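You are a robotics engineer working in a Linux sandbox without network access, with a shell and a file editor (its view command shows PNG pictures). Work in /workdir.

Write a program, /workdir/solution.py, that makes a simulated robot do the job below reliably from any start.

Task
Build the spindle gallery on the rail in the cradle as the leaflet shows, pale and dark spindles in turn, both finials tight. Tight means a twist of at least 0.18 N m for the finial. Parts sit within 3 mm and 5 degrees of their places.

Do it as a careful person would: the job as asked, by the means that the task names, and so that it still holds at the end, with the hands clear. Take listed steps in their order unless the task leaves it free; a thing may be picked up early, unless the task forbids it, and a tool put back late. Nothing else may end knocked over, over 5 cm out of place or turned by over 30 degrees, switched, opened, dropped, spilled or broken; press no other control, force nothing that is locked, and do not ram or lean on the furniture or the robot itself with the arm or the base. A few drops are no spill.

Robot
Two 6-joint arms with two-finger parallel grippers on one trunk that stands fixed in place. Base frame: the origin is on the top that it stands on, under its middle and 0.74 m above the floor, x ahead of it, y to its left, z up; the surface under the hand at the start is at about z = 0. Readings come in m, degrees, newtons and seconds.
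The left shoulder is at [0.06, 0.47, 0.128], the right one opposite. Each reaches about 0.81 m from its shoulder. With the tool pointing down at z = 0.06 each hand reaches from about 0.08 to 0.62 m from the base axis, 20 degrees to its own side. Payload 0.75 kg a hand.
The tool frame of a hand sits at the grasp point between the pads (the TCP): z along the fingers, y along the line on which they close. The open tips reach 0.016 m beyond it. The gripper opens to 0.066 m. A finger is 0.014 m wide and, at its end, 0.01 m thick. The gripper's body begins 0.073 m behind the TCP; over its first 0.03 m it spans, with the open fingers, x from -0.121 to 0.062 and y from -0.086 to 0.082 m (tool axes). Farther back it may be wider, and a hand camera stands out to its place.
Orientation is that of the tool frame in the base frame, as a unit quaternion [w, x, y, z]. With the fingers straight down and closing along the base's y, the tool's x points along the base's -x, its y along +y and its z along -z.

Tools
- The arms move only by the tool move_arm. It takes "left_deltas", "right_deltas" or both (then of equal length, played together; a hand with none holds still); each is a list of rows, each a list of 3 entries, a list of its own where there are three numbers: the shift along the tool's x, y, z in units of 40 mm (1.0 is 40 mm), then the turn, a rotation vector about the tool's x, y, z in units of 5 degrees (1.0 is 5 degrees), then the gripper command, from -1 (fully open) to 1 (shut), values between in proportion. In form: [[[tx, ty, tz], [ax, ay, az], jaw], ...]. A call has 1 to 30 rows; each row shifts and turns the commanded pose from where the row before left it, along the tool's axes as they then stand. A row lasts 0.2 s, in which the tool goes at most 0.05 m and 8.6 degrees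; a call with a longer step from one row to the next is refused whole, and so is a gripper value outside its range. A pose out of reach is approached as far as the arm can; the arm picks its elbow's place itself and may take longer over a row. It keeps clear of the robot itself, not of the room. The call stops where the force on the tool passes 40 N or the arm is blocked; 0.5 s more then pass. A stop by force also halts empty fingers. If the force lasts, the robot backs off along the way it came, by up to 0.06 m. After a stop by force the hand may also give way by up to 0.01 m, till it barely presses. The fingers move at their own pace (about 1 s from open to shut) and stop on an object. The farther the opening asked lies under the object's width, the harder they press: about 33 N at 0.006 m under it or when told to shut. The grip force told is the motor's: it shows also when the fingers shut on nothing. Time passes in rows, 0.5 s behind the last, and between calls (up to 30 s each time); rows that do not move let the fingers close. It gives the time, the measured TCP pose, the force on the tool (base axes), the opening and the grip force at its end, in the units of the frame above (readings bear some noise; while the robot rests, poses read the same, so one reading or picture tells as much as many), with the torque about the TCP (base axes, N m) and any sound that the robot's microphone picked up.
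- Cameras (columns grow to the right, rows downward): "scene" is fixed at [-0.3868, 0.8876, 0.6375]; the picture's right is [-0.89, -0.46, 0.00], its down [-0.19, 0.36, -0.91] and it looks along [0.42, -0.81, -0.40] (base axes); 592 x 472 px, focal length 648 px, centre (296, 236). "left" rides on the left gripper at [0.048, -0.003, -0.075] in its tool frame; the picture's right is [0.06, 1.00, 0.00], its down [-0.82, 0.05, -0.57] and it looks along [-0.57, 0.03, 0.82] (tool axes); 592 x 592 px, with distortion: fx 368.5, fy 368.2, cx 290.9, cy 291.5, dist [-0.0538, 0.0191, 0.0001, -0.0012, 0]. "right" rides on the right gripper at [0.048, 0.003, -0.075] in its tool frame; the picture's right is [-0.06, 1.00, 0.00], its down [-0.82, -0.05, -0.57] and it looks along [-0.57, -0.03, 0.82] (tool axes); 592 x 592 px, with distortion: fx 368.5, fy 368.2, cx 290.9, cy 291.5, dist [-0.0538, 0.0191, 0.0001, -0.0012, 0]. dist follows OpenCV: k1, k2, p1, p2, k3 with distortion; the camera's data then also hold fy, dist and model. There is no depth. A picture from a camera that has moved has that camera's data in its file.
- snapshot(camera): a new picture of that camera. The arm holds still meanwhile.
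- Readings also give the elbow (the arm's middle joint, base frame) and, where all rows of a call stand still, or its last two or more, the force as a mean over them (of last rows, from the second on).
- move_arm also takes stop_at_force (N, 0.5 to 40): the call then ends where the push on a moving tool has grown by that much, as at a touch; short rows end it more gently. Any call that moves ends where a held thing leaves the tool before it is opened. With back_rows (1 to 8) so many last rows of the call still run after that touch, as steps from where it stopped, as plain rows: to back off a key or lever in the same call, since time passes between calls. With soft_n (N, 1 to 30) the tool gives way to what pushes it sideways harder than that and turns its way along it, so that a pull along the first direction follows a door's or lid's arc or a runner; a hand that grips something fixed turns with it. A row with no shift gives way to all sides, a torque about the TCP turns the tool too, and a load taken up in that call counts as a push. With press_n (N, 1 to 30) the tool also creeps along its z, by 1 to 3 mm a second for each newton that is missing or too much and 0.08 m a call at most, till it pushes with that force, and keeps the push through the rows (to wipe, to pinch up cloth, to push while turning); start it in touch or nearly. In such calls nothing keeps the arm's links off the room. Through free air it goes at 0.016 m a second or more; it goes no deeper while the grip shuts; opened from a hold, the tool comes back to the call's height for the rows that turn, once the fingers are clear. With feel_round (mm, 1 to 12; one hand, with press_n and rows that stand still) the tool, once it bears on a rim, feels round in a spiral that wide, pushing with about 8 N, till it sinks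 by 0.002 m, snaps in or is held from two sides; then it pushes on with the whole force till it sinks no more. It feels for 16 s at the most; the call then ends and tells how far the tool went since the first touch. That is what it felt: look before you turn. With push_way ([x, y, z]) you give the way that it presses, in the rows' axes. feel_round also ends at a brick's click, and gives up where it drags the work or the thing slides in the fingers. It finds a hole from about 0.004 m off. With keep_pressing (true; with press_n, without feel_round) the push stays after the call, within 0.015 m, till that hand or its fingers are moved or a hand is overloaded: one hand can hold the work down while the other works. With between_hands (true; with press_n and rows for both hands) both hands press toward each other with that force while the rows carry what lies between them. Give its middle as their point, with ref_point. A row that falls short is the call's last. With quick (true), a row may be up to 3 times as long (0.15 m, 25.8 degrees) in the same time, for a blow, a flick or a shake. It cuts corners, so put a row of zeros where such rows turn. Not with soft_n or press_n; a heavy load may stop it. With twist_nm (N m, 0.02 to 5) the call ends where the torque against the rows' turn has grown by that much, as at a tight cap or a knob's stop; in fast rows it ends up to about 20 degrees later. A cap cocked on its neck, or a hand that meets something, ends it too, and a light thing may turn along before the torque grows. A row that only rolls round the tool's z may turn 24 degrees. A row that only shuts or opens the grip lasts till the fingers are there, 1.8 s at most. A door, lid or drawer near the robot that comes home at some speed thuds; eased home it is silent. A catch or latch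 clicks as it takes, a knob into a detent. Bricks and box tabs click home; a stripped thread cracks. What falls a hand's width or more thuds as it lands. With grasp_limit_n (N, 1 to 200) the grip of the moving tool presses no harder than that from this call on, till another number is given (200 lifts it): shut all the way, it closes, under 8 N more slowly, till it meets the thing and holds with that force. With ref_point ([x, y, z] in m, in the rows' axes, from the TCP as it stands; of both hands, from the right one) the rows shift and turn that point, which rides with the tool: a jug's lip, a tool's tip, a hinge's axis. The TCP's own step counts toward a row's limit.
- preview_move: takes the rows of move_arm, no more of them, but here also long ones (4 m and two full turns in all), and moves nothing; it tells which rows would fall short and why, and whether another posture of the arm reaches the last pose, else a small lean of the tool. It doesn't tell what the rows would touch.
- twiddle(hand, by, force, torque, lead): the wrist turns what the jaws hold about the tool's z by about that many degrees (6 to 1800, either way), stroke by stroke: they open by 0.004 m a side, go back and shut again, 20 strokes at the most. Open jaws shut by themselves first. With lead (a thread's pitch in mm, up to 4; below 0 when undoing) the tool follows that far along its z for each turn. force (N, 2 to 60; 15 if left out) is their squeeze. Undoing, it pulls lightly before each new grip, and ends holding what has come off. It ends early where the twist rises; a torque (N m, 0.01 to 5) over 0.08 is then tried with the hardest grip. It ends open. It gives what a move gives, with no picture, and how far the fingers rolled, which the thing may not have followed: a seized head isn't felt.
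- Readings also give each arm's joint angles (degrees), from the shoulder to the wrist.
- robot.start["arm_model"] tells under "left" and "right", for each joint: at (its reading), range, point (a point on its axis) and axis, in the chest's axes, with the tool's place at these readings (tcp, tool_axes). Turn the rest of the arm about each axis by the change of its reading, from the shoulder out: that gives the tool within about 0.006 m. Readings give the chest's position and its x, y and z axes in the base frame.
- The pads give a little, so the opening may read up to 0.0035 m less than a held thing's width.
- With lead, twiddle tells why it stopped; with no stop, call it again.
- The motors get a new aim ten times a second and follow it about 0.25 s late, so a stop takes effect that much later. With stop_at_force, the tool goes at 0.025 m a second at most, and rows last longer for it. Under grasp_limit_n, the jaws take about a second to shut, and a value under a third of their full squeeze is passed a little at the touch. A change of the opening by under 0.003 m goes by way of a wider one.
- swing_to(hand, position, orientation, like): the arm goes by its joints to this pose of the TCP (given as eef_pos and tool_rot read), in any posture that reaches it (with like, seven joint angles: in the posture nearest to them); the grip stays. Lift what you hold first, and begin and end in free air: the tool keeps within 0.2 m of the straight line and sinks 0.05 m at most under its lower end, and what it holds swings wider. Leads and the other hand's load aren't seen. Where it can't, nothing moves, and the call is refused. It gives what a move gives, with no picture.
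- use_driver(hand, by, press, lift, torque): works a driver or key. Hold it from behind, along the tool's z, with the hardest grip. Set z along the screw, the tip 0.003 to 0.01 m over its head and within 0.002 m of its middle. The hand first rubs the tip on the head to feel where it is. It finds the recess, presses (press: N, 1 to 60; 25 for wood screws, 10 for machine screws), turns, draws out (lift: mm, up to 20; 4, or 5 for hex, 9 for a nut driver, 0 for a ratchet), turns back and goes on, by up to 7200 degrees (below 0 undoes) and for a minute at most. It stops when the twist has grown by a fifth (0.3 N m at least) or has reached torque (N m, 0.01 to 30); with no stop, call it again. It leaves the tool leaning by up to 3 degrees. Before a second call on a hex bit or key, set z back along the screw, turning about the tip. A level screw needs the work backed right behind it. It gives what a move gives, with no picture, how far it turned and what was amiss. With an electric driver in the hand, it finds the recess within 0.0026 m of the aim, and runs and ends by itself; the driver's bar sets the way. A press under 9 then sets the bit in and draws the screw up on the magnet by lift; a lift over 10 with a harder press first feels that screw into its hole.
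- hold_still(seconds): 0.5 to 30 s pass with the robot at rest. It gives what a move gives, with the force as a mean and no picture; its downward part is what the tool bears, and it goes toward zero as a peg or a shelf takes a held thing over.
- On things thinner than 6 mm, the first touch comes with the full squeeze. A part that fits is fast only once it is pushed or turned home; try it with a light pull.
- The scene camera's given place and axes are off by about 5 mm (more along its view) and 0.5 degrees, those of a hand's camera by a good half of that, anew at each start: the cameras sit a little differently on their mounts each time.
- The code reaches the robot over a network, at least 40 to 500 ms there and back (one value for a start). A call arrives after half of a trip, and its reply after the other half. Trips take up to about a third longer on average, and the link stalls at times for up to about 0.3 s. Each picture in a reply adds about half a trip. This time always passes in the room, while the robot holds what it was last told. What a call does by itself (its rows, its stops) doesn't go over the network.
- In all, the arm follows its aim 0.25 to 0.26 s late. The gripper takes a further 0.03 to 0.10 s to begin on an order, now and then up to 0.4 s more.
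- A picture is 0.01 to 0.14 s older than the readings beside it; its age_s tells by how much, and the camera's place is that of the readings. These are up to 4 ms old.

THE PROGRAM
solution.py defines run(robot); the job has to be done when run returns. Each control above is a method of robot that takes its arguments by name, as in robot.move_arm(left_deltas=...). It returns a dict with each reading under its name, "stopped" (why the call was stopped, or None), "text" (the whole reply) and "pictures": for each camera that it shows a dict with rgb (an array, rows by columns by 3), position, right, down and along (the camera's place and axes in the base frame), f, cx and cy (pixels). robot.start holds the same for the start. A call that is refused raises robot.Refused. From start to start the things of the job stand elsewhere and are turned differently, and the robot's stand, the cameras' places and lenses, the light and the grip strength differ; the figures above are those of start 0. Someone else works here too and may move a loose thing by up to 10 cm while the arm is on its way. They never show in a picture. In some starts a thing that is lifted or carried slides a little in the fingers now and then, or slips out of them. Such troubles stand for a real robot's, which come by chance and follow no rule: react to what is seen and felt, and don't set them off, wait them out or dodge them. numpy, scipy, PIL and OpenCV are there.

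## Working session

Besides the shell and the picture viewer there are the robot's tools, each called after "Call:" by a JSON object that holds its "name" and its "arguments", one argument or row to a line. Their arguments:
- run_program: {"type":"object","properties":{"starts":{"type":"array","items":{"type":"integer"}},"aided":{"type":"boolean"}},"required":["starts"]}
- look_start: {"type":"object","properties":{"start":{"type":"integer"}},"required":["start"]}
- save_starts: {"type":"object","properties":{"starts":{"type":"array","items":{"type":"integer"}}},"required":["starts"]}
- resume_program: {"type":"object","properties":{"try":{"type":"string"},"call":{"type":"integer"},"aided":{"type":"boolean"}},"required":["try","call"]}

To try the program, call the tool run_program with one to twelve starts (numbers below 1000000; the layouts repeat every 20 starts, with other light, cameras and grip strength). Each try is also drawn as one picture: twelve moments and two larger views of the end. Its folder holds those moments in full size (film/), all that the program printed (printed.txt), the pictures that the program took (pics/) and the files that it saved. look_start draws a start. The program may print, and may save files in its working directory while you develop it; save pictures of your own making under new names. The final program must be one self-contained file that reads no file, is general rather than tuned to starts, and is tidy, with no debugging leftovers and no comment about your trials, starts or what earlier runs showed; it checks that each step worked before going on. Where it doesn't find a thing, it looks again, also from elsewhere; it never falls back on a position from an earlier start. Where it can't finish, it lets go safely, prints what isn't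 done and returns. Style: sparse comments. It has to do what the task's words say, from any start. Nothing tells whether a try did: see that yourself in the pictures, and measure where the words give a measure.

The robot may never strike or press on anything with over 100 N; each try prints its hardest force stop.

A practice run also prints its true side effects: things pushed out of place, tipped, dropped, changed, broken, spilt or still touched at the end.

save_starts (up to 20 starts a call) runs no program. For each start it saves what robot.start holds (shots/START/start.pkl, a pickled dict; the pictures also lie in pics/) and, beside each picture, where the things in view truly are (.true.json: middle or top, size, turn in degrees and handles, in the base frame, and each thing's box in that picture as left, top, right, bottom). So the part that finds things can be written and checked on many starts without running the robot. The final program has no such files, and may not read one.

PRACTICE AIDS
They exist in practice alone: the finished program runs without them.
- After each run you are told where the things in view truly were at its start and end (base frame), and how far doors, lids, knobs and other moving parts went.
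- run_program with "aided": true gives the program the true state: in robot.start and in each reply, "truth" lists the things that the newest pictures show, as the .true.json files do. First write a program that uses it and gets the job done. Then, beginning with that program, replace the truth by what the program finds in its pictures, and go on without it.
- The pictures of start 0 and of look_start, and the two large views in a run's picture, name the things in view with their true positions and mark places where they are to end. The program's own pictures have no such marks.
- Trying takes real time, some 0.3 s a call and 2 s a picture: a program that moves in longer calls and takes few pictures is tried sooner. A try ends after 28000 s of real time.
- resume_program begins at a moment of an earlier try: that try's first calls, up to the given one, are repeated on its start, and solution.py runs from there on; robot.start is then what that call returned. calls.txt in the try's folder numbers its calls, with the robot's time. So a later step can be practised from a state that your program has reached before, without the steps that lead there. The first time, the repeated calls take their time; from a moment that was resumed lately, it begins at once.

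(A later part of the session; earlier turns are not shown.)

```bash
cd /workdir; cat src/d_world.py src/e_arm.py
```

```text
# ---------------------------------------------------------------- the map

COLUMNS = ("post", "spindle", "pale", "dark")
ON_TABLE = (40, 40, 0.2, 0.15, 0.15, 20)
IN_HOLE = (0.1, 0.1, 0.1, 0.2, 0.2, 0.3)
FIT_FLOOR = np.diag([0.08, 0.08, 0.08, 0.08, 0.08, 0.05]) ** 2
PLAY = np.array([0.15, 0.2, 0.25, 0.4, 0.4, 0.35])
CELL, CELLS, MAP_MIDDLE = 2.5, 500, np.array([250.0, -40.0])


class Unknown:
    """Six numbers of the map's joint estimate."""

    def __init__(self, world, spread=(0,) * 6):
        self.world, self.at = world, np.arange(6) + len(world.x)
        world.x, world.P = np.pad(world.x, (0, 6)), np.pad(world.P, (0, 6))
        self.loosen(spread)

    @property
    def value(self):
        return self.world.x[self.at]

    def loosen(self, spread):
        self.world.P[self.at, self.at] += np.square(spread)

    def fade(self, keep, spread):
        self.world.x[self.at] *= keep
        self.world.P[self.at] *= np.reshape(keep, (-1, 1))
        self.world.P[:, self.at] *= keep
        self.loosen(spread)


class Thing(Unknown):
    def __init__(self, world, kind):
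        self.kind, self.parent, self.base, self.last = kind, None, None, pose(*MAP_MIDDLE)
        super().__init__(world)
        world.things.append(self)

    def put(self, parent, T, spread):
        self.parent, self.base = parent, T
        self.fade(0, spread)

    def loosen(self, spread):
        """For a thing on the table, the spread is along the table's axes."""
        R = np.kron(np.eye(2), self.base[:3, :3] if self.base is not None and not self.parent else np.eye(3))
        self.world.P[np.ix_(self.at, self.at)] += R.T * np.square(spread) @ R

    def lose(self):
        self.last, self.parent, self.base = self.place, None, None

    def chain(self):
        return [self] + (self.parent.chain() if self.parent else [])

    @property
    def known(self):
        return self.base is not None and (not isinstance(self.parent, Thing) or self.parent.known)

    @property
    def held(self):
        return isinstance(self.parent, Hand)

    @property
    def local(self):
        return self.base @ pose(*self.value)

    @property
    def place(self):
        return self.parent.place @ self.local if self.parent else self.local

    @property
    def shape(self):
        return SHAPES.get("lying " + self.kind if self.parent is None else self.kind) or SHAPES[self.kind]

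    @property
    def layer(self):
        if self.held:
            return 5
        if self.kind in COLUMNS:
            return 1
        if self.kind == "leaflet":
            return -1
        if self.kind == "top rail":
            return 2 if self.parent else 0
        return (3 if self.parent else 1) if self.kind == "finial" else 0


class Hand:
    """Where a hand and its camera truly are: lasting joint errors, passing ones, and the camera's seat."""

    def __init__(self, world, side):
        self.world, self.side, self.q, self.last_seen = world, side, np.zeros(6), np.zeros(6)
        self.bias = Unknown(world, (0.5, 0.8, 1.0, 2.5, 2.5, 3.0))
        self.play = Unknown(world, PLAY)
        self.eye = Unknown(world, (2, 2, 4, 0.3, 0.3, 0.3))
        world.hands[side] = self

    def chain(self):
        return [self.bias, self.play]

    @property
    def error(self):
        return self.bias.value + self.play.value

    @property
    def place(self):
        return forward(self.side, self.q + self.error)

    @property
    def mount(self):
        return MOUNT[self.side] @ pose(*self.eye.value)

    def camera(self, view):
        return forward(self.side, view.q + self.error) @ self.mount

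    def advance(self, q):
        travel = abs(q - self.last_seen)
        keep = 0.995 * np.exp(-0.5 * ((travel + 0.3 * travel.max()) / 12) ** 2)
        self.play.fade(keep, PLAY * np.sqrt(1 - keep ** 2))
        self.bias.loosen(np.full(6, 0.015 * np.sqrt(travel[1:5].max())))
        self.last_seen = q


class World:
    def __init__(self):
        self.x, self.P, self.things, self.hands = np.zeros(0), np.zeros((0, 0)), [], {}

    def save(self):
        return self.x.copy(), self.P.copy(), [(t.parent, t.base) for t in self.things]

    def restore(self, saved):
        self.x, self.P = saved[0].copy(), saved[1].copy()
        for thing, (parent, base) in zip(self.things, saved[2]):
            thing.parent, thing.base = parent, base

    def bodies(self, view, target=None, M=None):
        """All that the view should show, and which bodies belong to the target, drawn at M."""
        hand = self.hands[view.side]
        camera = hand.camera(view)
        to_camera = inv(camera)
        away = {thing: norm(thing.place[:2, 3] - camera[:2, 3]) for thing in self.things if thing.known}
        load = min((far for thing, far in away.items() if thing.held and thing.kind in COLUMNS), default=0)
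        drawn = [(4, 0, False, [(None, p) for _, p in moved(inv(hand.mount), finger_bodies(view.width))])]
        for thing, far in away.items():
            member = target in thing.chain()
            T = (M @ inv(target.place) if member else to_camera) @ thing.place
            layer = 6 if thing.layer == 1 and far < load - 12 else thing.layer
            drawn.append((layer, -far, member, moved(T, thing.shape)))
        if target and target.held:
            drawn[0] = (4, 0, False, moved(inv(hand.mount), finger_bodies(view.width)))
        drawn = [(member, body) for _, _, member, shape in sorted(drawn, key=lambda d: d[:2]) for body in shape]
        return [body for _, body in drawn], [k for k, (member, body) in enumerate(drawn) if member and body[0]]

    def measure(self, view, unknowns, relative, scene, least=0.6, widest=20):
        """Fits an outline and, if enough of it is there, corrects the map. Gives the share found, None if unseen."""
        at = np.unique(np.concatenate([u.at for u in unknowns]))
        M0, J = relative(), np.zeros((6, len(self.x)))
        for i in at:
            self.x[i] += 0.01
            J[:, i] = unpose(inv(M0) @ relative()) / 0.01
            self.x[i] -= 0.01
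        S = J @ self.P @ J.T + FIT_FLOOR
        fit = view.fit(M0, S, scene, widest)
        if fit.count < 20:
            return None
        if surprise(fit.step, S) > 50:
            return 0.0
        share = min(fit.share, fit.lengthwise + 0.1)
        if share >= least:
            gain = self.P @ J.T @ inv(S)
            self.x += gain @ fit.step
            self.P -= gain @ (S - fit.spread) @ gain.T
        return share

    def observe(self, view, thing, **options):
        hand = self.hands[view.side]
        share = self.measure(view, [*hand.chain(), hand.eye, *thing.chain()],
                             lambda: inv(hand.camera(view)) @ thing.place,
                             lambda M: self.bodies(view, thing, M), **options)
        view.camera = hand.camera(view)
        return share

    def follow(self, view, thing, spread, guesses=()):
        """Observes a thing that has most likely stayed put, but may have shifted by spread or to one of the guesses."""
        before, trials = self.save(), []
        for guess in (None, pose(), *guesses):
            self.restore(before)
            if guess is not None:
                thing.put(thing.parent, thing.local @ guess, spread)
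            share = self.observe(view, thing, least=0.45)
            if share is None and guess is None:
                return None
            trials.append(((share or 0) - 0.08 * (guess is not None), share or 0, self.save()))
            if max(t[1] for t in trials) > (0.85 if guess is None else 0.6):
                break
        _, share, saved = max(trials, key=lambda t: t[0])
        self.restore(saved)
        view.camera = self.hands[view.side].camera(view)
        return share

    def calibrate(self, view):
        hand = self.hands[view.side]
        (colour, plates), carriages = finger_bodies(view.width)
        for plate in plates:
            self.measure(view, [hand.eye], lambda: inv(hand.mount),
                         lambda M: (moved(M, [(colour, [plate]), carriages]), [0]), least=0.8)

    def in_sight(self, view, thing):
        M = inv(self.hands[view.side].camera(view)) @ thing.place
        return len(view.outline(*self.bodies(view, thing, M))[0])

    def stuffs(self, view):
        """Which pixels show what stuff, leaving out those that known things explain."""
        hand = self.hands[view.side]
        bodies = moved(inv(hand.mount), finger_bodies(view.width))
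        for thing in self.things:
            if thing.known:
                bodies += moved(inv(hand.mount) @ thing.local if thing.parent is hand
                                else inv(view.camera) @ thing.place, thing.shape)
        hidden = view.paint([(None, [piece for _, pieces in bodies for piece in pieces])])[0] > 0
        light, red, warm = view.tones(hidden)
        wood, reddish = warm > 0.16, red > 0.45 * warm
        return {"seen": ~hidden,
                "rack": wood & ~reddish & (light > -0.5),
                "rail": wood & reddish & (light > -0.45),
                "reddish": wood & reddish,
                "dark": (warm > 0.22) & reddish & (light < -0.3),
                "paper": ~wood & (light > 0.25),
                "bare": ~wood & (light < 0.3)}

    def search(self, views, pattern, step=4):
        """The poses on the table at which a pattern matches best, with their scores."""
        height, patches, turns, _ = pattern
        axis = (np.arange(CELLS) - CELLS / 2) * CELL
        grid = np.stack([*np.meshgrid(axis + MAP_MIDDLE[0], axis + MAP_MIDDLE[1]), np.full((CELLS, CELLS), height)], -1)
        maps = {name: np.zeros((CELLS, CELLS), np.float32) for name in {"seen", *(p[0] for p in patches)}}
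        for view in views:
            P = apply(inv(view.camera), grid)
            uv, stuffs = view.project(P), self.stuffs(view)
            weight = (view.inside(uv) & (P[..., 2] > 30) & view.lookup(stuffs["seen"], uv)) * (300 / norm(P, axis=-1)) ** 6
            for name in maps:
                maps[name] += weight * view.lookup(stuffs[name], uv)
        seen = maps.pop("seen") + 0.004
        maps = {name: (value + 0.4 * 0.004) / seen for name, value in maps.items()}
        best, best_yaw = np.zeros((CELLS, CELLS), np.float32), np.zeros((CELLS, CELLS))
        for yaw in range(0, turns, step):
            A = cv2.getRotationMatrix2D((CELLS / 2, CELLS / 2), yaw, 1)
            turned = {name: cv2.warpAffine(value, A, (CELLS, CELLS)) for name, value in maps.items()}
            score = np.ones((CELLS, CELLS), np.float32)
            for name, x, y, hx, hy, weight in patches:
                mean = cv2.blur(turned[name], (2 * round(hx / CELL) + 1, 2 * round(hy / CELL) + 1))
                score *= np.roll(0.1 + 0.9 * np.maximum(mean, 0), (-round(y / CELL), -round(x / CELL)), (0, 1)) ** weight
            score = cv2.warpAffine(score, A, (CELLS, CELLS), flags=cv2.WARP_INVERSE_MAP | cv2.INTER_LINEAR)
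            best_yaw[score > best] = yaw
            best = np.maximum(best, score)
        best[(abs(grid[..., 0] - 280) > 370) | (abs(grid[..., 1]) > 570)] = 0
        found = []
        for _ in range(4):
            i = np.unravel_index(best.argmax(), best.shape)
            found.append((float(best[i]), pose(*grid[i][:2], rz=best_yaw[i])))
            best[norm(grid[..., :2] - grid[i][:2], axis=-1) < 30] = 0
        return found


def framed(stuff, hx, hy, gap, weight=0.25):
    """Patches for a box of one stuff with bare table round it."""
    return [(stuff, 0, 0, hx, hy, 1),
            *[("bare", s * (hx + gap), 0, 4, hy, weight) for s in (-1, 1)],
            *[("bare", 0, s * (hy + gap), hx, 4, weight) for s in (-1, 1)]]


# How a thing looks from above: the height of its top, patches (stuff, x, y, half length, half width, weight), the turn
# after which these repeat, and the poses in which it may rest there.
Pattern = namedtuple("Pattern", "height patches turns rests")
PATTERNS = {
    "rail": Pattern(RAIL_TOP, framed("rail", 150, 16, 36, 0.1), 180, [pose()]),
    "spindle rack": Pattern(RACK_TOP, framed("rack", 74, 47, 14), 180, [pose()]),
    "post rack": Pattern(RACK_TOP, framed("rack", 64, 27, 14), 180, [pose()]),
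    "top rail": Pattern(16, framed("rail", 149, 11, 12), 180, [pose(z=8)]),
    "finial": Pattern(18, framed("dark", 8, 8, 20), 1,
                      [pose(z=18)] + [pose(z=14, rz=yaw) @ pose(ry=90) for yaw in range(0, 360, 45)]),
    "pale": Pattern(8, framed("rack", 32, 3, 13, 0.1), 180, [pose(z=7, ry=90)]),
    "dark": Pattern(8, framed("dark", 32, 3, 13, 0.1), 180, [pose(z=7, ry=90)]),
    "post": Pattern(18, framed("reddish", 28, 9, 13, 0.1), 180, [pose(11, 0, 11, ry=90), pose(-11, 0, 11, ry=-90)]),
    "leaflet": Pattern(0, [("paper", 0, 14, 208, 12, 1), ("bare", 0, -9, 208, 7, 0.5),
                           ("bare", -225, 6, 12, 8, 0.2), ("bare", 225, 6, 12, 8, 0.2)], 360, [pose()]),
}


# ---------------------------------------------------------------- the arms

FULL_OPENING, LONGEST = 66.0, 592.0
LOWEST, HIGHEST = np.array([-170, -85, 0, -150, 12, -165]), np.array([170, 78, 160, 150, 120, 165])


class Trouble(Exception):
    pass


def reachable(side, T, longest=LONGEST):
    q = joints(side, T)
    return 130 < stretch(side, T) <= longest and bool(((q >= LOWEST) & (q <= HIGHEST)).all())


def within_reach(side, T):
    """T, drawn toward the shoulder if it lies too far out, and turned if it lies beyond a joint's end."""
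    wanted = T[:3, 3]
    for _ in range(6):
        T = pose(*wanted - T[:3, 3]) @ T
        w = wanted - HAND * T[:3, 2] - SHOULDER[side]
        share = np.sqrt(max(LONGEST ** 2 - w[2] ** 2, 0)) / norm(w[:2])
        q = joints(side, pose(*(min(share, 1) - 1) * w[:2]) @ T)
        T = forward(side, np.clip(q, LOWEST - 2, HIGHEST + 2))
        if ((q > LOWEST - 2.1) & (q < HIGHEST + 2.1)).all():
            break
    return T


def rest_pose(side):
    return pose(300, SHOULDER[side][1], 290) @ DOWN


def path(side, A, B, step):
    """Poses on a straight line from A to B, eased at both ends, that turn the way the joints can."""
    qa, qb = joints(side, A), joints(side, B)
    count = int(np.ceil(1.2 * max(norm(B[:3, 3] - A[:3, 3]) / step, abs(qb - qa).max() / 7, 0.5)))
    poses = []
    for t in np.arange(1, count + 1) / count:
        share = t - 0.08 * np.sin(2 * np.pi * t)
        T = forward(side, qa + share * (qb - qa))
        T[:3, 3] = A[:3, 3] + share * (B[:3, 3] - A[:3, 3])
        poses.append(within_reach(side, T))
    return poses


class Arm(Hand):
    """Keeps track of the commanded pose and leads it by the joints' friction and sag."""

    def __init__(self, robot, world, side):
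        super().__init__(world, side)
        self.robot, self.shift, self.jaw = robot, np.zeros(3), -1.0
        self.read(robot.start)
        self.resync()

    def read(self, reply):
        w, *xyz = reply[self.side + "_tool_rot"]
        self.reading = pose(*1000 * np.array(reply[self.side + "_eef_pos"]))
        self.reading[:3, :3] = Rotation.from_quat([*xyz, w]).as_matrix()
        self.q = joints(self.side, pose(*self.shift) @ self.reading)
        self.width = 1000 * reply[self.side + "_width"]
        self.reply = reply

    @property
    def empty(self):
        return self.width < 3.5

    def lag(self, q):
        radius = norm(forward(self.side, q)[:2, 3] - SHOULDER[self.side][:2]) / 1000
        sag = np.array([0, 0.46 - 3.65 * radius, -0.38, 0.06, -0.07, 0])
        return sag + self.slack * [0.17, 0.35 + 1.9 * radius, 0.4, 0.14, 0.28, 0.17]

    def resync(self):
        """After a call that has moved the commanded pose by itself."""
        self.slack, self.sure = np.zeros(6), False
        self.command = self.q.copy()

    def row(self, step):
        step = unpose(step)
        return [(step[:3] / 40).tolist(), (step[3:] / 5).tolist(), self.jaw]

    def cramp(self, T, width):
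        """Asks the robot how near to its own body the hand would be at T with that opening: 0 (free) to 3 (barred)."""
        inward = np.r_[SHOULDER[self.side][:2] - T[:2, 3], 0]
        if norm(inward) > 250:
            return 0
        inward /= norm(inward)
        wider = (width - self.width) / 2 * abs(inward @ T[:3, 1])  # the robot answers for the present opening
        ends = [pose(*(margin + wider) * inward + (0, 0, -margin)) @ T for margin in (-5, 0, 6)]
        stations = [joints(self.side, S) - self.error for S in (rest_pose(self.side), pose(z=200) @ T, *ends)]
        steps = [q for a, b in zip([self.command] + stations, stations[:3]) for q in np.linspace(a, b, 4)]
        poses = [forward(self.side, q) for q in steps + stations[3:]]
        rows = [self.row(inv(A) @ B) for A, B in zip(poses, poses[1:])]
        try:
            short = re.search(r"short: row ([\d, ]+)", self.robot.preview_move(**{self.side + "_deltas": rows})["text"])
        except self.robot.Refused:
            return 0
        return sum(int(n) > len(rows) - 3 for n in short[1].split(",")) if short else 0

    def play_rows(self, rows, options):
        """False if the stop that the options ask for came; any other stop is a trouble."""
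        try:
            self.read(self.robot.move_arm(**{self.side + "_deltas": rows}, **options))
        except self.robot.Refused as refusal:
            self.resync()
            raise Trouble(f"a move was refused: {refusal}")
        if self.reply["stopped"]:
            self.resync()
            if "left the tool" in self.reply["stopped"] or not {"stop_at_force", "twist_nm"} & set(options):
                raise Trouble(self.reply["stopped"])
        elif "out of reach" in self.reply["text"]:
            wanted, self.command = self.command, self.q + self.lag(self.q)
            if norm(forward(self.side, wanted)[:3, 3] - forward(self.side, self.command)[:3, 3]) > 20:
                raise Trouble(f"the {self.side} hand fell short")
        elif "press_n" in options:
            self.resync()
        return not self.reply["stopped"]

    def send(self, commands, **options):
        rows, last = [], forward(self.side, self.command)
        for q in commands:
            T = forward(self.side, q)
            step = unpose(inv(last) @ T)
            count = int(max(norm(step[:3]) / 45, norm(step[3:]) / 8)) + 1
            for share in 1 / np.arange(count, 0, -1):
                ahead = between(last, T, share)
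                rows.append(self.row(inv(last) @ ahead))
                last = ahead
        self.command = commands[-1]
        return all(self.play_rows(rows[i:i + 30], options) for i in range(0, len(rows), 30))

    def move(self, *goals, step=30, **options):
        """Through true poses of the tool."""
        commands, q, here = [], self.q, self.place
        for goal in goals:
            height = here[2, 3]
            for T in path(self.side, here, within_reach(self.side, goal), step):
                ahead = joints(self.side, T) - self.error
                self.slack = np.clip(self.slack + (ahead - q) / 0.06, -1, 1)
                q, here = ahead, T
                commands.append(q + self.lag(q))
        done = self.send(commands, **options)
        if self.command is commands[-1] and not options and goals[-1][2, 3] < height + 1:
            self.command = self.command + (0.6 if self.sure else 1) * (self.q - q)
            self.sure = True
        return done

    def roll(self, degrees, step=24, sink=0.0, **options):
        """Turns the last joint alone."""
        count = int(abs(degrees) / step) + 1
        self.command = joints(self.side, forward(self.side, self.command) @ pose(z=sink, rz=degrees))
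        return self.play_rows([self.row(pose(z=sink / count, rz=degrees / count))] * count, options)

    def press(self, force):
        """Creeps straight down till the tool bears on its work with that force."""
        self.play_rows([self.row(pose())] * 8, {"press_n": force, "push_way": (-self.place[2, :3]).tolist()})

    def grip(self, width, **options):
        self.jaw = float(np.clip(1 - 2 * width / FULL_OPENING, -1, 1))
        self.send([self.command], **options)

    def look(self):
        picture = self.robot.snapshot(camera=self.side)["pictures"][self.side]
        view = View(self.side, picture, self.width)
        self.shift += 0.25 * (view.tool[:3, 3] - self.reading[:3, 3] - self.shift)
        self.q = view.q
        self.advance(view.q)
        view.camera = self.camera(view)
        return view
```

```bash
cd /workdir; cat src/f_plan.py; cat dev/dbg.py; cat dev/st.py; cat dev/ed.py; grep -n "finial" runs/026_start132/dbg.txt | head -20; grep -n "finial" runs/026_start132/printed.txt | head
```

```text
# ---------------------------------------------------------------- room to move


def solid(x, y, z, hx, hy, hz, radius=0, rx=0):
    """A box, rounded out by radius, with points along its edges."""
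    half = np.array([hx, hy, hz], float)
    points = []
    for k in range(3):
        for corner in block(hx, hy, -hz, hz):
            line = np.tile(corner, (min(int(half[k] / 4) + 2, 40), 1))
            line[:, k] = np.linspace(-half[k], half[k], len(line))
            points.append(line)
    return pose(x, y, z, rx), half, radius, np.unique(np.vstack(points), axis=0)


SPINDLE_SOLIDS = [solid(0, 0, 0, 0, 0, 21, 7), solid(0, 0, 0, 0, 0, 34, 4)]
SOLIDS = {
    "rail": [solid(0, 0, 9, 172, 34, 9), solid(0, 0, 22, 150, 17, 5)],
    "spindle rack": [solid(0, 0, 10, 75, 48, 9)],
    "post rack": [solid(0, 0, 10, 65, 28, 9)],
    "top rail": [solid(0, 0, 0, 150, 12, 8)],
    "leaflet": [solid(0, 67, 132, 214, 0, 148, 3, -26.8), solid(0, 163, 132, 214, 0, 136, 3, 12.5)],
    "post": [solid(0, 0, -7, 11, 11, 28), solid(0, 0, 0, 0, 0, 45, 3)],
    "spindle": SPINDLE_SOLIDS, "pale": SPINDLE_SOLIDS, "dark": SPINDLE_SOLIDS,
    "finial": [solid(0, 0, 0, 0, 0, 4, 14)],
}
ROBOT_SOLIDS = [solid(0, 0, 30, 0, 0, 20, 55), solid(-70, 0, 300, 60, 0, 300, 40),
                *[solid(60, y, 90, 0, 0, 70, 60) for y in (-470, 470)],
                *[solid(60, y, 0, 70, 70, 10, 5) for y in (-470, 470)]]
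FINGER_SLICES = ((17, 2, 8, 0, 8), (2, -13, 13, 1.5, 13), (-13, -30, 18, 3, 19), (-30, -50, 24, 4.5, 26),
                 (-50, -73, 32, 6, 29))


def hand_solids(width):
    fingers = [solid(0, s * (width + y0 + y1) / 2, (z0 + z1) / 2, hx, (y1 - y0) / 2, (z0 - z1) / 2)
               for z0, z1, hx, y0, y1 in FINGER_SLICES for s in (-1, 1)]
    return fingers + [solid(0, 0, -95, 42, max(74, width / 2 + 53), 22, 2), solid(48, 0, -83, 14, 15, 12, 2),
                      solid(-81, 0, -113, 41, 30, 37, 2), solid(0, 0, -190, 0, 0, 50, 50)]


class Crowd:
    """Solids that keep their places to one another."""

    def __init__(self, placed):
        solids = [(T @ S, half, radius, points) for T, group in placed for S, half, radius, points in group]
        self.frames = np.array([inv(s[0]) for s in solids])
        self.half, self.radius = np.array([s[1] for s in solids]), np.array([s[2] for s in solids], float)
        self.points = np.vstack([apply(s[0], s[3]) for s in solids])
        self.owner = np.concatenate([np.full(len(s[3]), i) for i, s in enumerate(solids)])
        self.starts = np.searchsorted(self.owner, range(len(solids)))
        self.low, self.high = self.bounds(self.points)

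    def bounds(self, points):
        return (np.minimum.reduceat(points, self.starts) - self.radius[:, None],
                np.maximum.reduceat(points, self.starts) + self.radius[:, None])

    def distance(self, points, padding=0, among=slice(None)):
        frames = self.frames[among]
        local = points @ frames[:, :3, :3].transpose(0, 2, 1) + frames[:, None, :3, 3]
        outside = np.maximum(abs(local) - self.half[among, None], 0)
        return (np.sqrt(np.einsum("ijk,ijk->ij", outside, outside)) - self.radius[among, None] - padding).min(initial=200)

    def gap(self, other, T, enough=15):
        """The least distance to another crowd that stands at T; none if that one reaches into the table."""
        points = apply(T, other.points)
        low, high = other.bounds(points)
        if low[:, 2].min() < 0:
            return 0
        near = ((low[:, None] < self.high + enough) & (high[:, None] > self.low - enough)).all(-1)
        mine, theirs = near.any(0), near.any(1)
        a, b = mine[self.owner], theirs[other.owner]
        return min(enough, self.distance(points[b], other.radius[other.owner[b]], mine),
                   other.distance(apply(inv(T), self.points[a]), self.radius[self.owner[a]], theirs))


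@lru_cache(None)
def hand_crowd(width):
    return Crowd([(np.eye(4), hand_solids(width))])


def obstacles(world, but=None):
    return Crowd([(np.eye(4), ROBOT_SOLIDS)] + [(t.place, SOLIDS[t.kind]) for t in world.things
                                                if t.known and not t.held and t is not but])


# For each part: its width, the opening to reach round it, the height of the grip on it, the step of its symmetry.
GRIPS = {"post": (22, 42, 0, 90), "pale": (14, 30, 2, 15), "dark": (14, 30, 2, 15),
         "top rail": (24, 42, 2, 180), "finial": (28, 48, 1.5, 15)}


def grasp(kind, tilt=0, roll=0, shift=0, depth=11):
    """The tool in the part's frame, leaning by tilt with its camera side low."""
    return pose(shift, 0, GRIPS[kind][2], rx=roll) @ pose(ry=-tilt) @ DOWN @ pose(z=-depth)


def grasps(kind, T):
    """For a part at T: (cost, grasp at the pick, grasp once the jaws have squared the part), the cheapest first."""
    if kind == "top rail":
        options = [(abs(tilt) / 5 + abs(roll) / 2 + abs(shift) / 10, grasp(kind, tilt, roll, shift), grasp(kind, tilt, 0, shift))
                   for tilt in (0, 10, 20, 30) for roll in (0, -5, 5, -10, 10) for shift in (0, -20, 20, -40, 40)]
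    elif lean(T) > 45:
        depth = {"post": 11, "finial": 11}.get(kind, 14.5)
        options = [(tilt / 10, *[grasp(kind, tilt, depth=depth)] * 2) for tilt in (50, 55, 60, 65, 70, 80, 90)]
    else:
        options = [(tilt / 5 if tilt >= 0 else 4 - tilt / 3, *[grasp(kind, tilt)] * 2)
                   for tilt in (0, 10, 15, 20, 25, 30, 35, 40, 45, 50, -10, -20)]
    return sorted(options, key=lambda option: option[0])


def variants(kind, T):
    """The poses in which a part looks the same as at T."""
    same = [T @ pose(rz=yaw) for yaw in range(0, 360, GRIPS[kind][3])]
    return same + [S @ pose(rx=180) for S in same] if kind in ("pale", "dark") and lean(T) > 45 else same


SIGHT_LINE = np.linspace((48, 0, -75), (0, 0, 11), 30)[:25]


def posture_cost(side, T, longest):
    if not (reachable(side, T, longest) and reachable(side, pose(z=35) @ T)):
        return np.inf
    q = joints(side, T)
    return max(stretch(side, T) - 545, 0) / 8 + max(35 - q[4], 0) / 6 + (q[5] / 100) ** 2 + (q[3] / 60) ** 2


def best_variant(side, kind, T, G, room, penalty, width, longest=582):
    """The cheapest (cost, variant of T) at which the tool can come down with the grasp G."""
    best = np.inf, T
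    for posture, V in sorted(((posture_cost(side, V @ G, longest), V) for V in variants(kind, T)), key=lambda c: c[0]):
        gap, cost = np.inf, posture
        for z in (0, 12, 25, 45):
            if cost < best[0]:
                gap = min(gap, room.gap(hand_crowd(width), pose(z=z) @ V @ G))
                cost = posture + 30 / (1 + gap) - 30 / 16 if gap > 0.5 else np.inf
        if cost < best[0]:
            cost += 3 * (room.distance(apply(V @ G, SIGHT_LINE)) < 4) + penalty(side, V @ G, width)
            best = min(best, (cost, V), key=lambda c: c[0])
    return best


Berth = namedtuple("Berth", "holder local")
Route = namedtuple("Route", "cost side part begin grasp berth")


def berth_place(berth):
    return berth.holder.place @ berth.local if berth.holder else berth.local


class Planner:
    """Chooses arm, grasp and turn for taking a part to a berth: a pose in a holder or, without one, on the table."""

    def __init__(self, world, penalty):
        self.room = lru_cache(None)(lambda part: obstacles(world, but=part))
        self.penalty, self.known = penalty, {}

    def best(self, side, part, T, G, *limits):
        key = side, part, T.tobytes(), G.tobytes(), limits
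            self.known[key] = best_variant(side, part.kind, T, G, self.room(part), self.penalty, *limits)

    def leave(self, side, part, G, berth):
        """The cost of leaving a part, held by G, at a berth, and the berth turned to suit."""
        screwed = part.kind == "finial" and berth.holder is not None
        if screwed and lean(G) < 174:
            return np.inf, berth
        cost, end = self.best(side, part, berth_place(berth), G, GRIPS[part.kind][0] + 8, 570 if screwed else 582)
        return cost, Berth(berth.holder, inv(berth.holder.place) @ end if berth.holder else end)

    def route(self, part, start, berth, bound):
        best = Route(bound, *[None] * 5)
        for cost, G, held in grasps(part.kind, start):
            for side in SHOULDER if cost < best.cost else ():
                there = cost + self.leave(side, part, held, berth)[0]
                if there < best.cost:
                    here, begin = self.best(side, part, start, G, GRIPS[part.kind][1])
                    best = min(best, Route(here + there, side, part, begin, G, berth), key=lambda r: r.cost)
        return best

    def table_berths(self, part, rest):
        """Clear spots on the table, those that both arms reach best first."""
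        solids = Crowd([(rest, SOLIDS[part.kind])])
        spots = [pose(x, y) for x in range(100, 460, 20) for y in range(-240, 241, 30)]
        gaps = [max(self.room(part).gap(solids, pose(z=2) @ T, 70), 0) for T in spots]
        costs = [500 / (1 + gap) + max(stretch(side, T @ DOWN) for side in SHOULDER) / 8 for T, gap in zip(spots, gaps)]
        return [Berth(None, spots[i] @ rest) for i in np.argsort(costs)[:15] if gaps[i] > 20]

    def plan(self, parts, goal, stopovers):
        """The best route for one of the parts: to the goal or, where that is hard, to a stopover. May be None."""
        best = Route(np.inf, *[None] * 5)
        for part in parts:
            best = min(best, self.route(part, part.place, goal, best.cost), key=lambda r: r.cost)
        for part in parts:
            for berth in stopovers(part) if best.cost > 18 else ():
                onward = self.route(part, berth_place(berth), goal, best.cost - 8)
                first = self.route(part, part.place, berth, best.cost - 8) if onward.side else onward
                if first.side:
                    best = first._replace(cost=max(first.cost, onward.cost) + 8)
        return best if best.side else None


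# ---- debug
import os, time, pickle, builtins
_T0=time.time();_LOG=open('dbg.txt','w');_MV=open('moves.txt','w');_N=[0];_CLK=[0]
def _p(*a):
    print_(*a,file=_LOG);_LOG.flush()
print_=builtins.print
def print(*a):
    _p('##',*a)
    if str(a[0]).startswith(('Not','!')): print_(*a)
np.set_printoptions(suppress=True,linewidth=200,precision=2)
_look=Arm.look
def look(self):
    v=_look(self);_N[0]+=1;v.n=_N[0];v.marks=None;_MV.write(repr(('look',self.side,v.q.round(3).tolist()))+'\n')
    _p('look',v.n,self.side,'t',self.reply['clock'],'at',self.place[:3,3].round(1),'w',round(self.width,1))
    if SAVE: pickle.dump((self.world.x,self.world.P,[(t.kind,getattr(t.parent,'side',None) or (t.parent and self.world.things.index(t.parent)),t.base) for t in self.world.things],v.q,v.width,self.side),open(f'st{v.n:03d}.pkl','wb'))
    return v
Arm.look=look
_fit=View.fit
def fit(self,M0,S,scene,widest=20):
    r=_fit(self,M0,S,scene,widest);x,S1,share,n=r.step,r.spread,(r.share,r.lengthwise),r.count
    self.last=(x,S,S1,share,n)
    if n>=12:
        P,N,st=self.outline(*scene(M0@pose(*x)))
        if len(P):
            uv=self.project(P);off,tr=self.edges(uv,N,st,3);ok=(tr>.5)&(abs(off)<.9+.4*self.f[0]/P[:,2])
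            if self.marks is None: self.marks=[]
            self.marks.append((uv,ok))
            im=cv2.resize(np.clip(self.image,0,255).astype(np.uint8),None,fx=2,fy=2,interpolation=cv2.INTER_LINEAR)
            for uv,ok in self.marks[-3:]:
                for u,o in zip(uv,ok): cv2.circle(im,(int((u[0]*2+.5)*16),int((u[1]*2+.5)*16)),18,(0,255,0) if o else (255,0,0),-1,cv2.LINE_AA,4)
            cv2.imwrite(f'v{self.n:03d}.jpg',im[::-1,::-1,::-1],[1,85])
    return r
View.fit=fit
_obs=World.observe
def observe(self,view,thing,**k):
    s=_obs(self,view,thing,**k);x,S,S1,share,n=view.last
    _p('   fit',view.n,thing.kind,'held' if thing.held else '',s if s is None else round(s,2),np.array(share),n,'step',x,'sd',np.sqrt(np.diag(S1)),*(['local',unpose(inv(DOWN)@thing.local)] if thing.held else []))
    return s
World.observe=observe
_send=Arm.send
def send(self,commands,**o):
    q0=self.q.copy();c0=self.command.copy();r=_send(self,commands,**o)
    _MV.write(repr((self.side,c0.round(3).tolist(),q0.round(3).tolist(),[c.round(3).tolist() for c in commands[-6:]],len(commands),self.q.round(3).tolist(),r,o,self.slack.round(2).tolist()))+'\n');_MV.flush()
    _p('   send',self.side[0],len(commands),o or '','->',self.place[:3,3].round(1),'F',self.reply[self.side+'_ft_force'],'w',round(self.width,1),(self.reply['stopped'] or '')[:130])
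    return r
Arm.send=send
_loc=Scout.locate
def locate(self,t):
    r=_loc(self,t);_p('locate',t.kind,r,*([t.place[:3,3].round(1),round(heading(t.place),1)] if r else []));return r
Scout.locate=locate
_run=run
def run(robot):
    try: _run(robot)
    finally: print_('real',round(time.time()-_T0),'cpu',round(time.process_time()),'looks',_N[0])
SAVE=True
_ls=Job.list_steps
def list_steps(self):
    _ls(self);self.steps=[s for s in self.steps if s[0] not in SKIP]
Job.list_steps=list_steps
_roll=Arm.roll
def roll(self,d,*a,**o):
    r=_roll(self,d,*a,**o);_p('   roll',round(d),o,'q5',self.q[5].round(1),'T',self.reply[self.side+'_ft_torque'],'F',self.reply[self.side+'_ft_force'],'w',round(self.width,1),(self.reply['stopped'] or '')[:100]);return r
Arm.roll=roll
_fol=World.follow
def follow(self,view,thing,*a):
    b=thing.base;l=thing.local;s=_fol(self,view,thing,*a)
    if thing.base is not b: print('! shifted',view.n,thing.kind,'held' if thing.held else '',s and round(s,2),unpose(inv(l)@thing.local).round(1))
    return s
World.follow=follow
SKIP=()
_press=Arm.press
def press(self,f):
    z=self.place[:3,3];_press(self,f);_p('   press',(self.place[:3,3]-z).round(1),'F',self.reply[self.side+'_ft_force'],self.reply['stopped'],self.reply['text'][:0])
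Arm.press=press
exec(open('/workdir/dev/u.py').read())
def restore(run,n):
    x,P,things,q,width,side=pickle.load(open(f'/workdir/runs/{run}/st{n:03d}.pkl','rb'))
    W=World();H={s:Hand(W,s) for s in SHOULDER}
    for k,p,b in things: Thing(W,k)
    for t,(k,p,b) in zip(W.things,things): t.parent=H[p] if isinstance(p,str) else None if p is None else W.things[p];t.base=b
    W.x,W.P=x,P
    f=sorted(g for g in glob.glob(f'/workdir/runs/{run}/pics/*.png') if '/000_' not in g)[n-1]
    v=View(side,loadpic(f),width);H[side].q=H[side].last_seen=v.q;v.camera=H[side].camera(v);v.n=n
    return W,v
def sub(f,a,b,n=1):
    f='/workdir/'+f;s=open(f).read();assert s.count(a)>=1,(f,a)
    assert n==0 or s.count(a)==1,('many',f,a)
    open(f,'w').write(s.replace(a,b))
48:   fit 3 finial  0.77 [0.77 0.84] 43 step [ 2.75  6.66 -0.99 -0.01  0.11  9.94] sd [ 1.51  1.27  2.53  0.49  0.47 11.67]
49:##   guess finial [ 463. -289.   18.    0.   -0.   10.] [0.   0.77]
50:   fit 3 finial  0.6 [0.6  0.59] 40 step [0.24 5.03 6.45 4.54 0.02 0.02] sd [1.69 0.7  1.31 2.61 0.33 0.28]
51:##   guess finial [ 466. -290.   14.    4.   90.   -4.] [0.  0.6]
52:   fit 2 finial  0.75 [0.75 0.71] 40 step [ 1.48 -1.25 11.96 21.25  0.2   0.07] sd [3.01 0.6  2.19 2.22 0.51 0.43]
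53:##   guess finial [ 470. -287.   14.  -19.   89.   19.] [0.   0.75]
54:   fit 2 finial  0.26 [0.26 0.28] 43 step [-0.03 -4.71  7.01  0.87  0.01 -0.01] sd [0.87 0.92 0.57 5.14 0.34 0.29]
55:   fit 3 finial  0.5 [0.5  0.49] 42 step [  0.57  -0.39  10.64 -11.3    0.02   0.07] sd [2.64 1.52 1.4  2.69 0.5  0.47]
56:##   guess finial [ 460. -295.   14.  -69.   69.   69.] [0.   0.26 0.5 ]
57:   fit 2 finial  0.64 [0.64 0.58] 42 step [ 1.4  -6.6   3.69 -8.09 -0.07  0.19] sd [3.06 1.62 1.4  2.78 0.44 0.51]
58:##   guess finial [ 463. -287.   14. -106.   35.  106.] [0.   0.64]
59:   fit 2 finial  0.46 [0.46 0.36] 41 step [ 0.12 -6.03 -1.44 -9.59 -0.02  0.  ] sd [0.87 0.4  0.81 2.4  0.29 0.33]
60:   fit 3 finial  0.52 [0.52 0.47] 42 step [ 0.34 -9.71  0.17  2.42 -0.04  0.01] sd [2.63 0.93 1.67 2.31 0.47 0.5 ]
61:##   guess finial [ 460. -295.   14. -127.    0.  127.] [0.   0.46 0.52]
62:   fit 2 finial  0.63 [0.63 0.66] 41 step [ 2.07 -2.26 -4.84 26.09 -0.29 -0.09] sd [2.97 0.47 2.09 2.43 0.5  0.43]
63:##   guess finial [ 464. -289.   14.  117.   20. -117.] [0.   0.63]
64:   fit 3 finial  0.57 [0.57 0.67] 44 step [ 0.7   5.42 -3.68 10.77 -0.06 -0.09] sd [2.59 1.97 0.79 3.75 0.5  0.46]
65:   fit 2 finial  0.4 [0.4  0.35] 43 step [ -0.11   7.16  -5.87 -12.14  -0.02   0.02] sd [3.26 2.35 0.72 5.32 0.49 0.55]
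66:##   guess finial [ 460. -295.   14.   69.   69.  -69.] [0.   0.57 0.4 ]
67:   fit 2 finial  0.53 [0.53 0.56] 43 step [-0.05 10.5   0.69 -0.59  0.01  0.01] sd [0.86 0.71 0.52 4.37 0.36 0.25]
6:! Trouble: there is no way to bring the finial to its seat
7:! Trouble: there is no way to bring the finial to its seat
8:! Trouble: there is no way to bring the finial to its seat
9:! Trouble: there is no way to bring the finial to its seat
10:! Trouble: there is no way to bring the finial to its seat
11:! Trouble: there is no way to bring the finial to its seat
12:! Trouble: there is no way to bring the finial to its seat
13:Not done: finial
```

```bash
cd /workdir; grep -n "locate\|^## [a-z]" runs/026_start132/dbg.txt | head -40; grep -n "guess finial" runs/026_start132/dbg.txt | head -30; grep -n "Trouble" -B12 runs/026_start132/dbg.txt | head -60 | cut -c1-200
```

```text
23:locate rail True [240.2 -94.7  -0. ] 87.5
29:locate leaflet True [342.5 -47.5   0. ] -84.0
41:locate post rack True [ 203.3 -393.2   -0. ] 82.3
44:locate spindle rack True [179.5 243.1  -0. ] -61.3
47:locate top rail True [ 141.2 -133.5    8. ] 83.7
72:locate finial True [ 326.8 -443.7   18. ] -5.0
94:locate finial True [ 467.1 -290.9   14. ] 152.5
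98:## post right 1.7 lean 0 [128.   0.  62.]
156:## post right 0.3 lean 0 [-128.    0.   62.]
201:## pale left 11.0 lean 35 [-90.   0.  55.]
275:## pale left 5.7 lean 25 [-30.   0.  55.]
323:## pale left 3.6 lean 10 [30.  0. 55.]
372:## pale left 1.2 lean 0 [90.  0. 55.]
433:## dark left 13.7 lean 25 [-60.   0.  55.]
477:## dark left 8.2 lean 15 [ 0.  0. 55.]
542:## dark left 0.8 lean 0 [60.  0. 55.]
609:## top rail right 0.6 lean 0 [ 0.  0. 91.]
682:## finial right 8.1 lean 0 [120.  60.  18.]
710:## finial left 0.1 lean 0 [128.   0. 117.]
49:##   guess finial [ 463. -289.   18.    0.   -0.   10.] [0.   0.77]
51:##   guess finial [ 466. -290.   14.    4.   90.   -4.] [0.  0.6]
53:##   guess finial [ 470. -287.   14.  -19.   89.   19.] [0.   0.75]
56:##   guess finial [ 460. -295.   14.  -69.   69.   69.] [0.   0.26 0.5 ]
58:##   guess finial [ 463. -287.   14. -106.   35.  106.] [0.   0.64]
61:##   guess finial [ 460. -295.   14. -127.    0.  127.] [0.   0.46 0.52]
63:##   guess finial [ 464. -289.   14.  117.   20. -117.] [0.   0.63]
66:##   guess finial [ 460. -295.   14.   69.   69.  -69.] [0.   0.57 0.4 ]
69:##   guess finial [ 467. -291.   14.   29.   86.  -29.] [0.   0.53 0.78]
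71:##   guess finial [ 327. -444.   18.   -0.   -0.   -5.] [0.   0.94]
74:##   guess finial [ 463. -289.   18.    0.   -0.   12.] [0.   0.79]
76:##   guess finial [ 471. -286.   14.   -8.   90.    8.] [0.   0.78]
78:##   guess finial [ 471. -286.   14.  -18.   89.   18.] [0.   0.75]
81:##   guess finial [ 462. -285.   14.  -97.   46.   97.] [0.   0.42 0.8 ]
83:##   guess finial [ 463. -287.   14. -105.   36.  105.] [0.   0.62]
85:##   guess finial [ 464. -288.   14.  122.   11. -122.] [0.   0.62]
87:##   guess finial [ 464. -289.   14.  117.   19. -117.] [0.   0.61]
90:##   guess finial [ 462. -292.   14.   69.   69.  -69.] [0.   0.57 0.56]
93:##   guess finial [ 467. -291.   14.   29.   87.  -29.] [0.   0.56 0.82]
895-   fit 169 rail  0.77 [0.77 0.78] 319 step [ 0.14  0.29 -0.12  0.2   0.   -0.04] sd [0.87 0.11 0.3  0.08 0.18 0.07]
896-##   top rail felt at 60 2.2 [58.  -0.2]
897-   send l 2  -> [236.  -29.8 143.2] F [-1.4, 5.3, -2.1] w 3.8 
898-look 170 left t 720.3 at [236.4 -29.5 145.1] w 3.8
899-   fit 170 rail  0.76 [0.76 0.82] 306 step [ 1.44 -0.36  0.19  0.09  0.01  0.03] sd [0.89 0.12 0.44 0.08 0.22 0.07]
900-   send l 3  -> [236.  -30.8 131.9] F [4.0, -10.3, 0.6] w 3.8 
901-   send l 18 {'stop_at_force': 14} -> [235.7 -26.9 118.5] F [2.5, -8.8, 5.6] w 3.8 
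902-   press [0.1 0.1 0.1] F [2.1, -7.3, 6.9] None 
903-look 171 left t 729.3 at [235.5 -26.3 117.7] w 4.2
904-   fit 171 rail  0.8 [0.8  0.79] 322 step [ 0.35  0.79 -0.73  0.2  -0.07 -0.06] sd [1.01 0.11 0.32 0.08 0.2  0.07]
905-##   top rail felt at 60 2.5 [62.7 -0.5]
906-   send l 2  -> [236.5 -28.4 149.1] F [-3.0, 8.2, -2.5] w 4.0 
907:## ! Trouble: the top rail does not go down
--
983-   fit 184 rail  0.98 [0.98 0.92] 262 step [ 0.36  0.09 -0.39  0.21 -0.04 -0.02] sd [0.52 0.07 0.36 0.06 0.15 0.06]
984-##   top rail felt at 60 2.1 [58.4 -0.8]
985-   send l 2  -> [235.7 -28.8 145.4] F [0.4, -0.6, -3.5] w 5.0 
986-look 185 left t 797.2 at [235.6 -28.9 145.8] w 5.0
987-   fit 185 rail  0.92 [0.96 0.82] 242 step [-0.2   0.09  0.4  -0.02  0.05  0.03] sd [0.53 0.08 0.42 0.06 0.15 0.06]
988-   send l 3  -> [235.8 -30.6 126.7] F [0.4, -1.8, 2.9] w 5.0 
989-   send l 14 {'stop_at_force': 14} -> [236.3 -25.6 118.1] F [3.6, -9.7, 3.1] w 5.0 
990-   press [0.4 0.1 0.1] F [2.1, -6.3, 7.9] None 
991-look 186 left t 805.0 at [236.3 -25.2 117.8] w 4.9
992-   fit 186 rail  0.97 [0.97 0.91] 262 step [ 1.04  0.36 -0.52  0.09 -0.18 -0.02] sd [0.51 0.07 0.37 0.06 0.15 0.06]
993-##   top rail felt at 60 2.2 [63.4 -1.1]
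994-   send l 2  -> [235.8 -28.4 148.3] F [-2.9, 9.4, -2.2] w 4.9 
995:## ! Trouble: the top rail does not go down
--
1056-   fit 196 rail  0.97 [0.97 0.93] 263 step [ 1.75  0.25 -0.95  0.06 -0.33 -0.03] sd [0.52 0.08 0.39 0.06 0.15 0.06]
1057-##   top rail felt at 60 2.2 [60.3 -0. ]
1058-   send l 2  -> [235.1 -29.2 141.2] F [-3.6, 9.4, -3.1] w 3.7 
1059-look 197 left t 861.3 at [235.2 -29.2 141.5] w 3.7
1060-   fit 197 rail  0.98 [0.98 0.95] 246 step [ 0.05  0.25 -0.2   0.03 -0.02  0.  ] sd [0.52 0.08 0.43 0.06 0.15 0.06]
1061-   send l 2  -> [235.7 -30.7 131.7] F [4.4, -11.0, 1.6] w 3.7 
1062-   send l 18 {'stop_at_force': 14} -> [235.6 -30.1 122.5] F [-2.6, 7.8, -3.0] w 3.7 stopped in row 13 (left hand): the force on the tool changed by as much as was asked; the commanded pose now li
1063-   press [ 0.5  0.2 -4.4] F [-3.1, 6.9, 0.7] None 
1064-look 198 left t 869.0 at [236.3 -30.  118.2] w 3.6
1065-   fit 198 rail  0.99 [0.99 0.94] 262 step [-0.12  0.05  0.52  0.16  0.02 -0.01] sd [0.38 0.08 0.25 0.05 0.13 0.05]
1066-##   top rail felt at 60 1.8 [59.2 -0.8]
1067-   send l 2  -> [236.1 -28.4 145.8] F [-0.9, -1.2, -3.5] w 3.7 
1068:## ! Trouble: there is no way to bring the finial to its seat
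1069-   send l 1  -> [236.2 -28.7 149.1] F [0.0, 0.2, -2.7] w 13.8 
1070-   send l 5  -> [237.2 -29.2 199.9] F [-4.1, 10.5, -3.9] w 13.8 
1071-   send l 19  -> [201.5  33.7 309.4] F [4.0, -8.1, 5.0] w 13.8 
1072-   send l 1  -> [201.4  32.9 307.6] F [2.2, -7.6, 3.5] w 66.1 
1073-look 199 left t 885.0 at [200.2  33.6 307.8] w 66.1
1074-   fit 199 rail  0.88 [0.88 0.82] 698 step [-0.48 -2.1  -0.52 -0.11 -0.    0.06] sd [0.3  0.21 0.88 0.13 0.11 0.07]
1075:## ! Trouble: there is no way to bring the finial to its seat
1076-   send l 1  -> [199.1  34.5 309.1] F [2.3, -3.6, 2.0] w 66.1 
1077-   send l 2  -> [196.8  42.3 312.1] F [2.6, -4.7, 1.3] w 66.1 
1078-   send l 2  -> [202.7  27.9 294. ] F [0.7, -0.8, 2.5] w 66.1 
1079-look 200 left t 893.8 at [202.6  27.9 293.5] w 66.1
1080-   fit 200 rail  0.87 [0.87 0.82] 708 step [ 0.28  0.03 -0.54  0.05 -0.08 -0.  ] sd [0.27 0.17 0.67 0.12 0.11 0.06]
1081:## ! Trouble: there is no way to bring the finial to its seat
1082-   send l 1  -> [203.2  27.8 292.5] F [-0.6, 1.9, -0.1] w 66.1 
1083-   send l 1  -> [201.   35.3 299.7] F [-0.8, -0.3, -3.4] w 66.1 
1084-   send l 2  -> [202.5  29.8 297.7] F [0.0, -1.0, 3.0] w 66.1 
1085-look 201 left t 902.0 at [202.4  29.3 297. ] w 66.1
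1086-   fit 201 rail  0.87 [0.87 0.83] 709 step [-0.12  0.1  -0.09  0.04 -0.02 -0.02] sd [0.26 0.16 0.59 0.11 0.11 0.06]
1087:## ! Trouble: there is no way to bring the finial to its seat
```

Call:
{"name": "look_start", "arguments": {
  "start": 152
}}

```text
clock: 0.0
left_eef_pos: [0.3326, 0.1238, 0.2501]
left_tool_rot: [-0.004, 0.001, 1.0, 0.005]
left_ft_force: [0.1, 0.5, 0.7]
left_ft_torque: [0.02, -0.01, 0.0]
left_width: 0.0661
left_grasp_force: 0.1
left_joint angles: [51.8, 17.8, 0.0, 61.8, 0.0, 101.2, 51.7]
left_elbow: [0.1517, 0.3527, 0.3949]
right_eef_pos: [0.3577, -0.2173, 0.2231]
right_tool_rot: [-0.004, -0.001, 1.0, -0.003]
right_ft_force: [-0.4, -0.4, 0.3]
right_ft_torque: [-0.01, 0.02, 0.0]
right_width: 0.0661
right_grasp_force: 0.0
right_joint angles: [40.3, 6.4, 0.0, 83.0, 0.0, 91.2, 40.2]
right_elbow: [0.1283, -0.409, 0.4211]
chest position: [-0.0, -0.0, 0.1281]
chest axes: [[1.0, 0.0, 0.0], [0.0, 1.0, 0.0], [0.0, 0.0, 1.0]]
pictures: runs/027_start152/pics/000_scene.png, runs/027_start152/pics/000_right.png, runs/027_start152/pics/000_left.png
```

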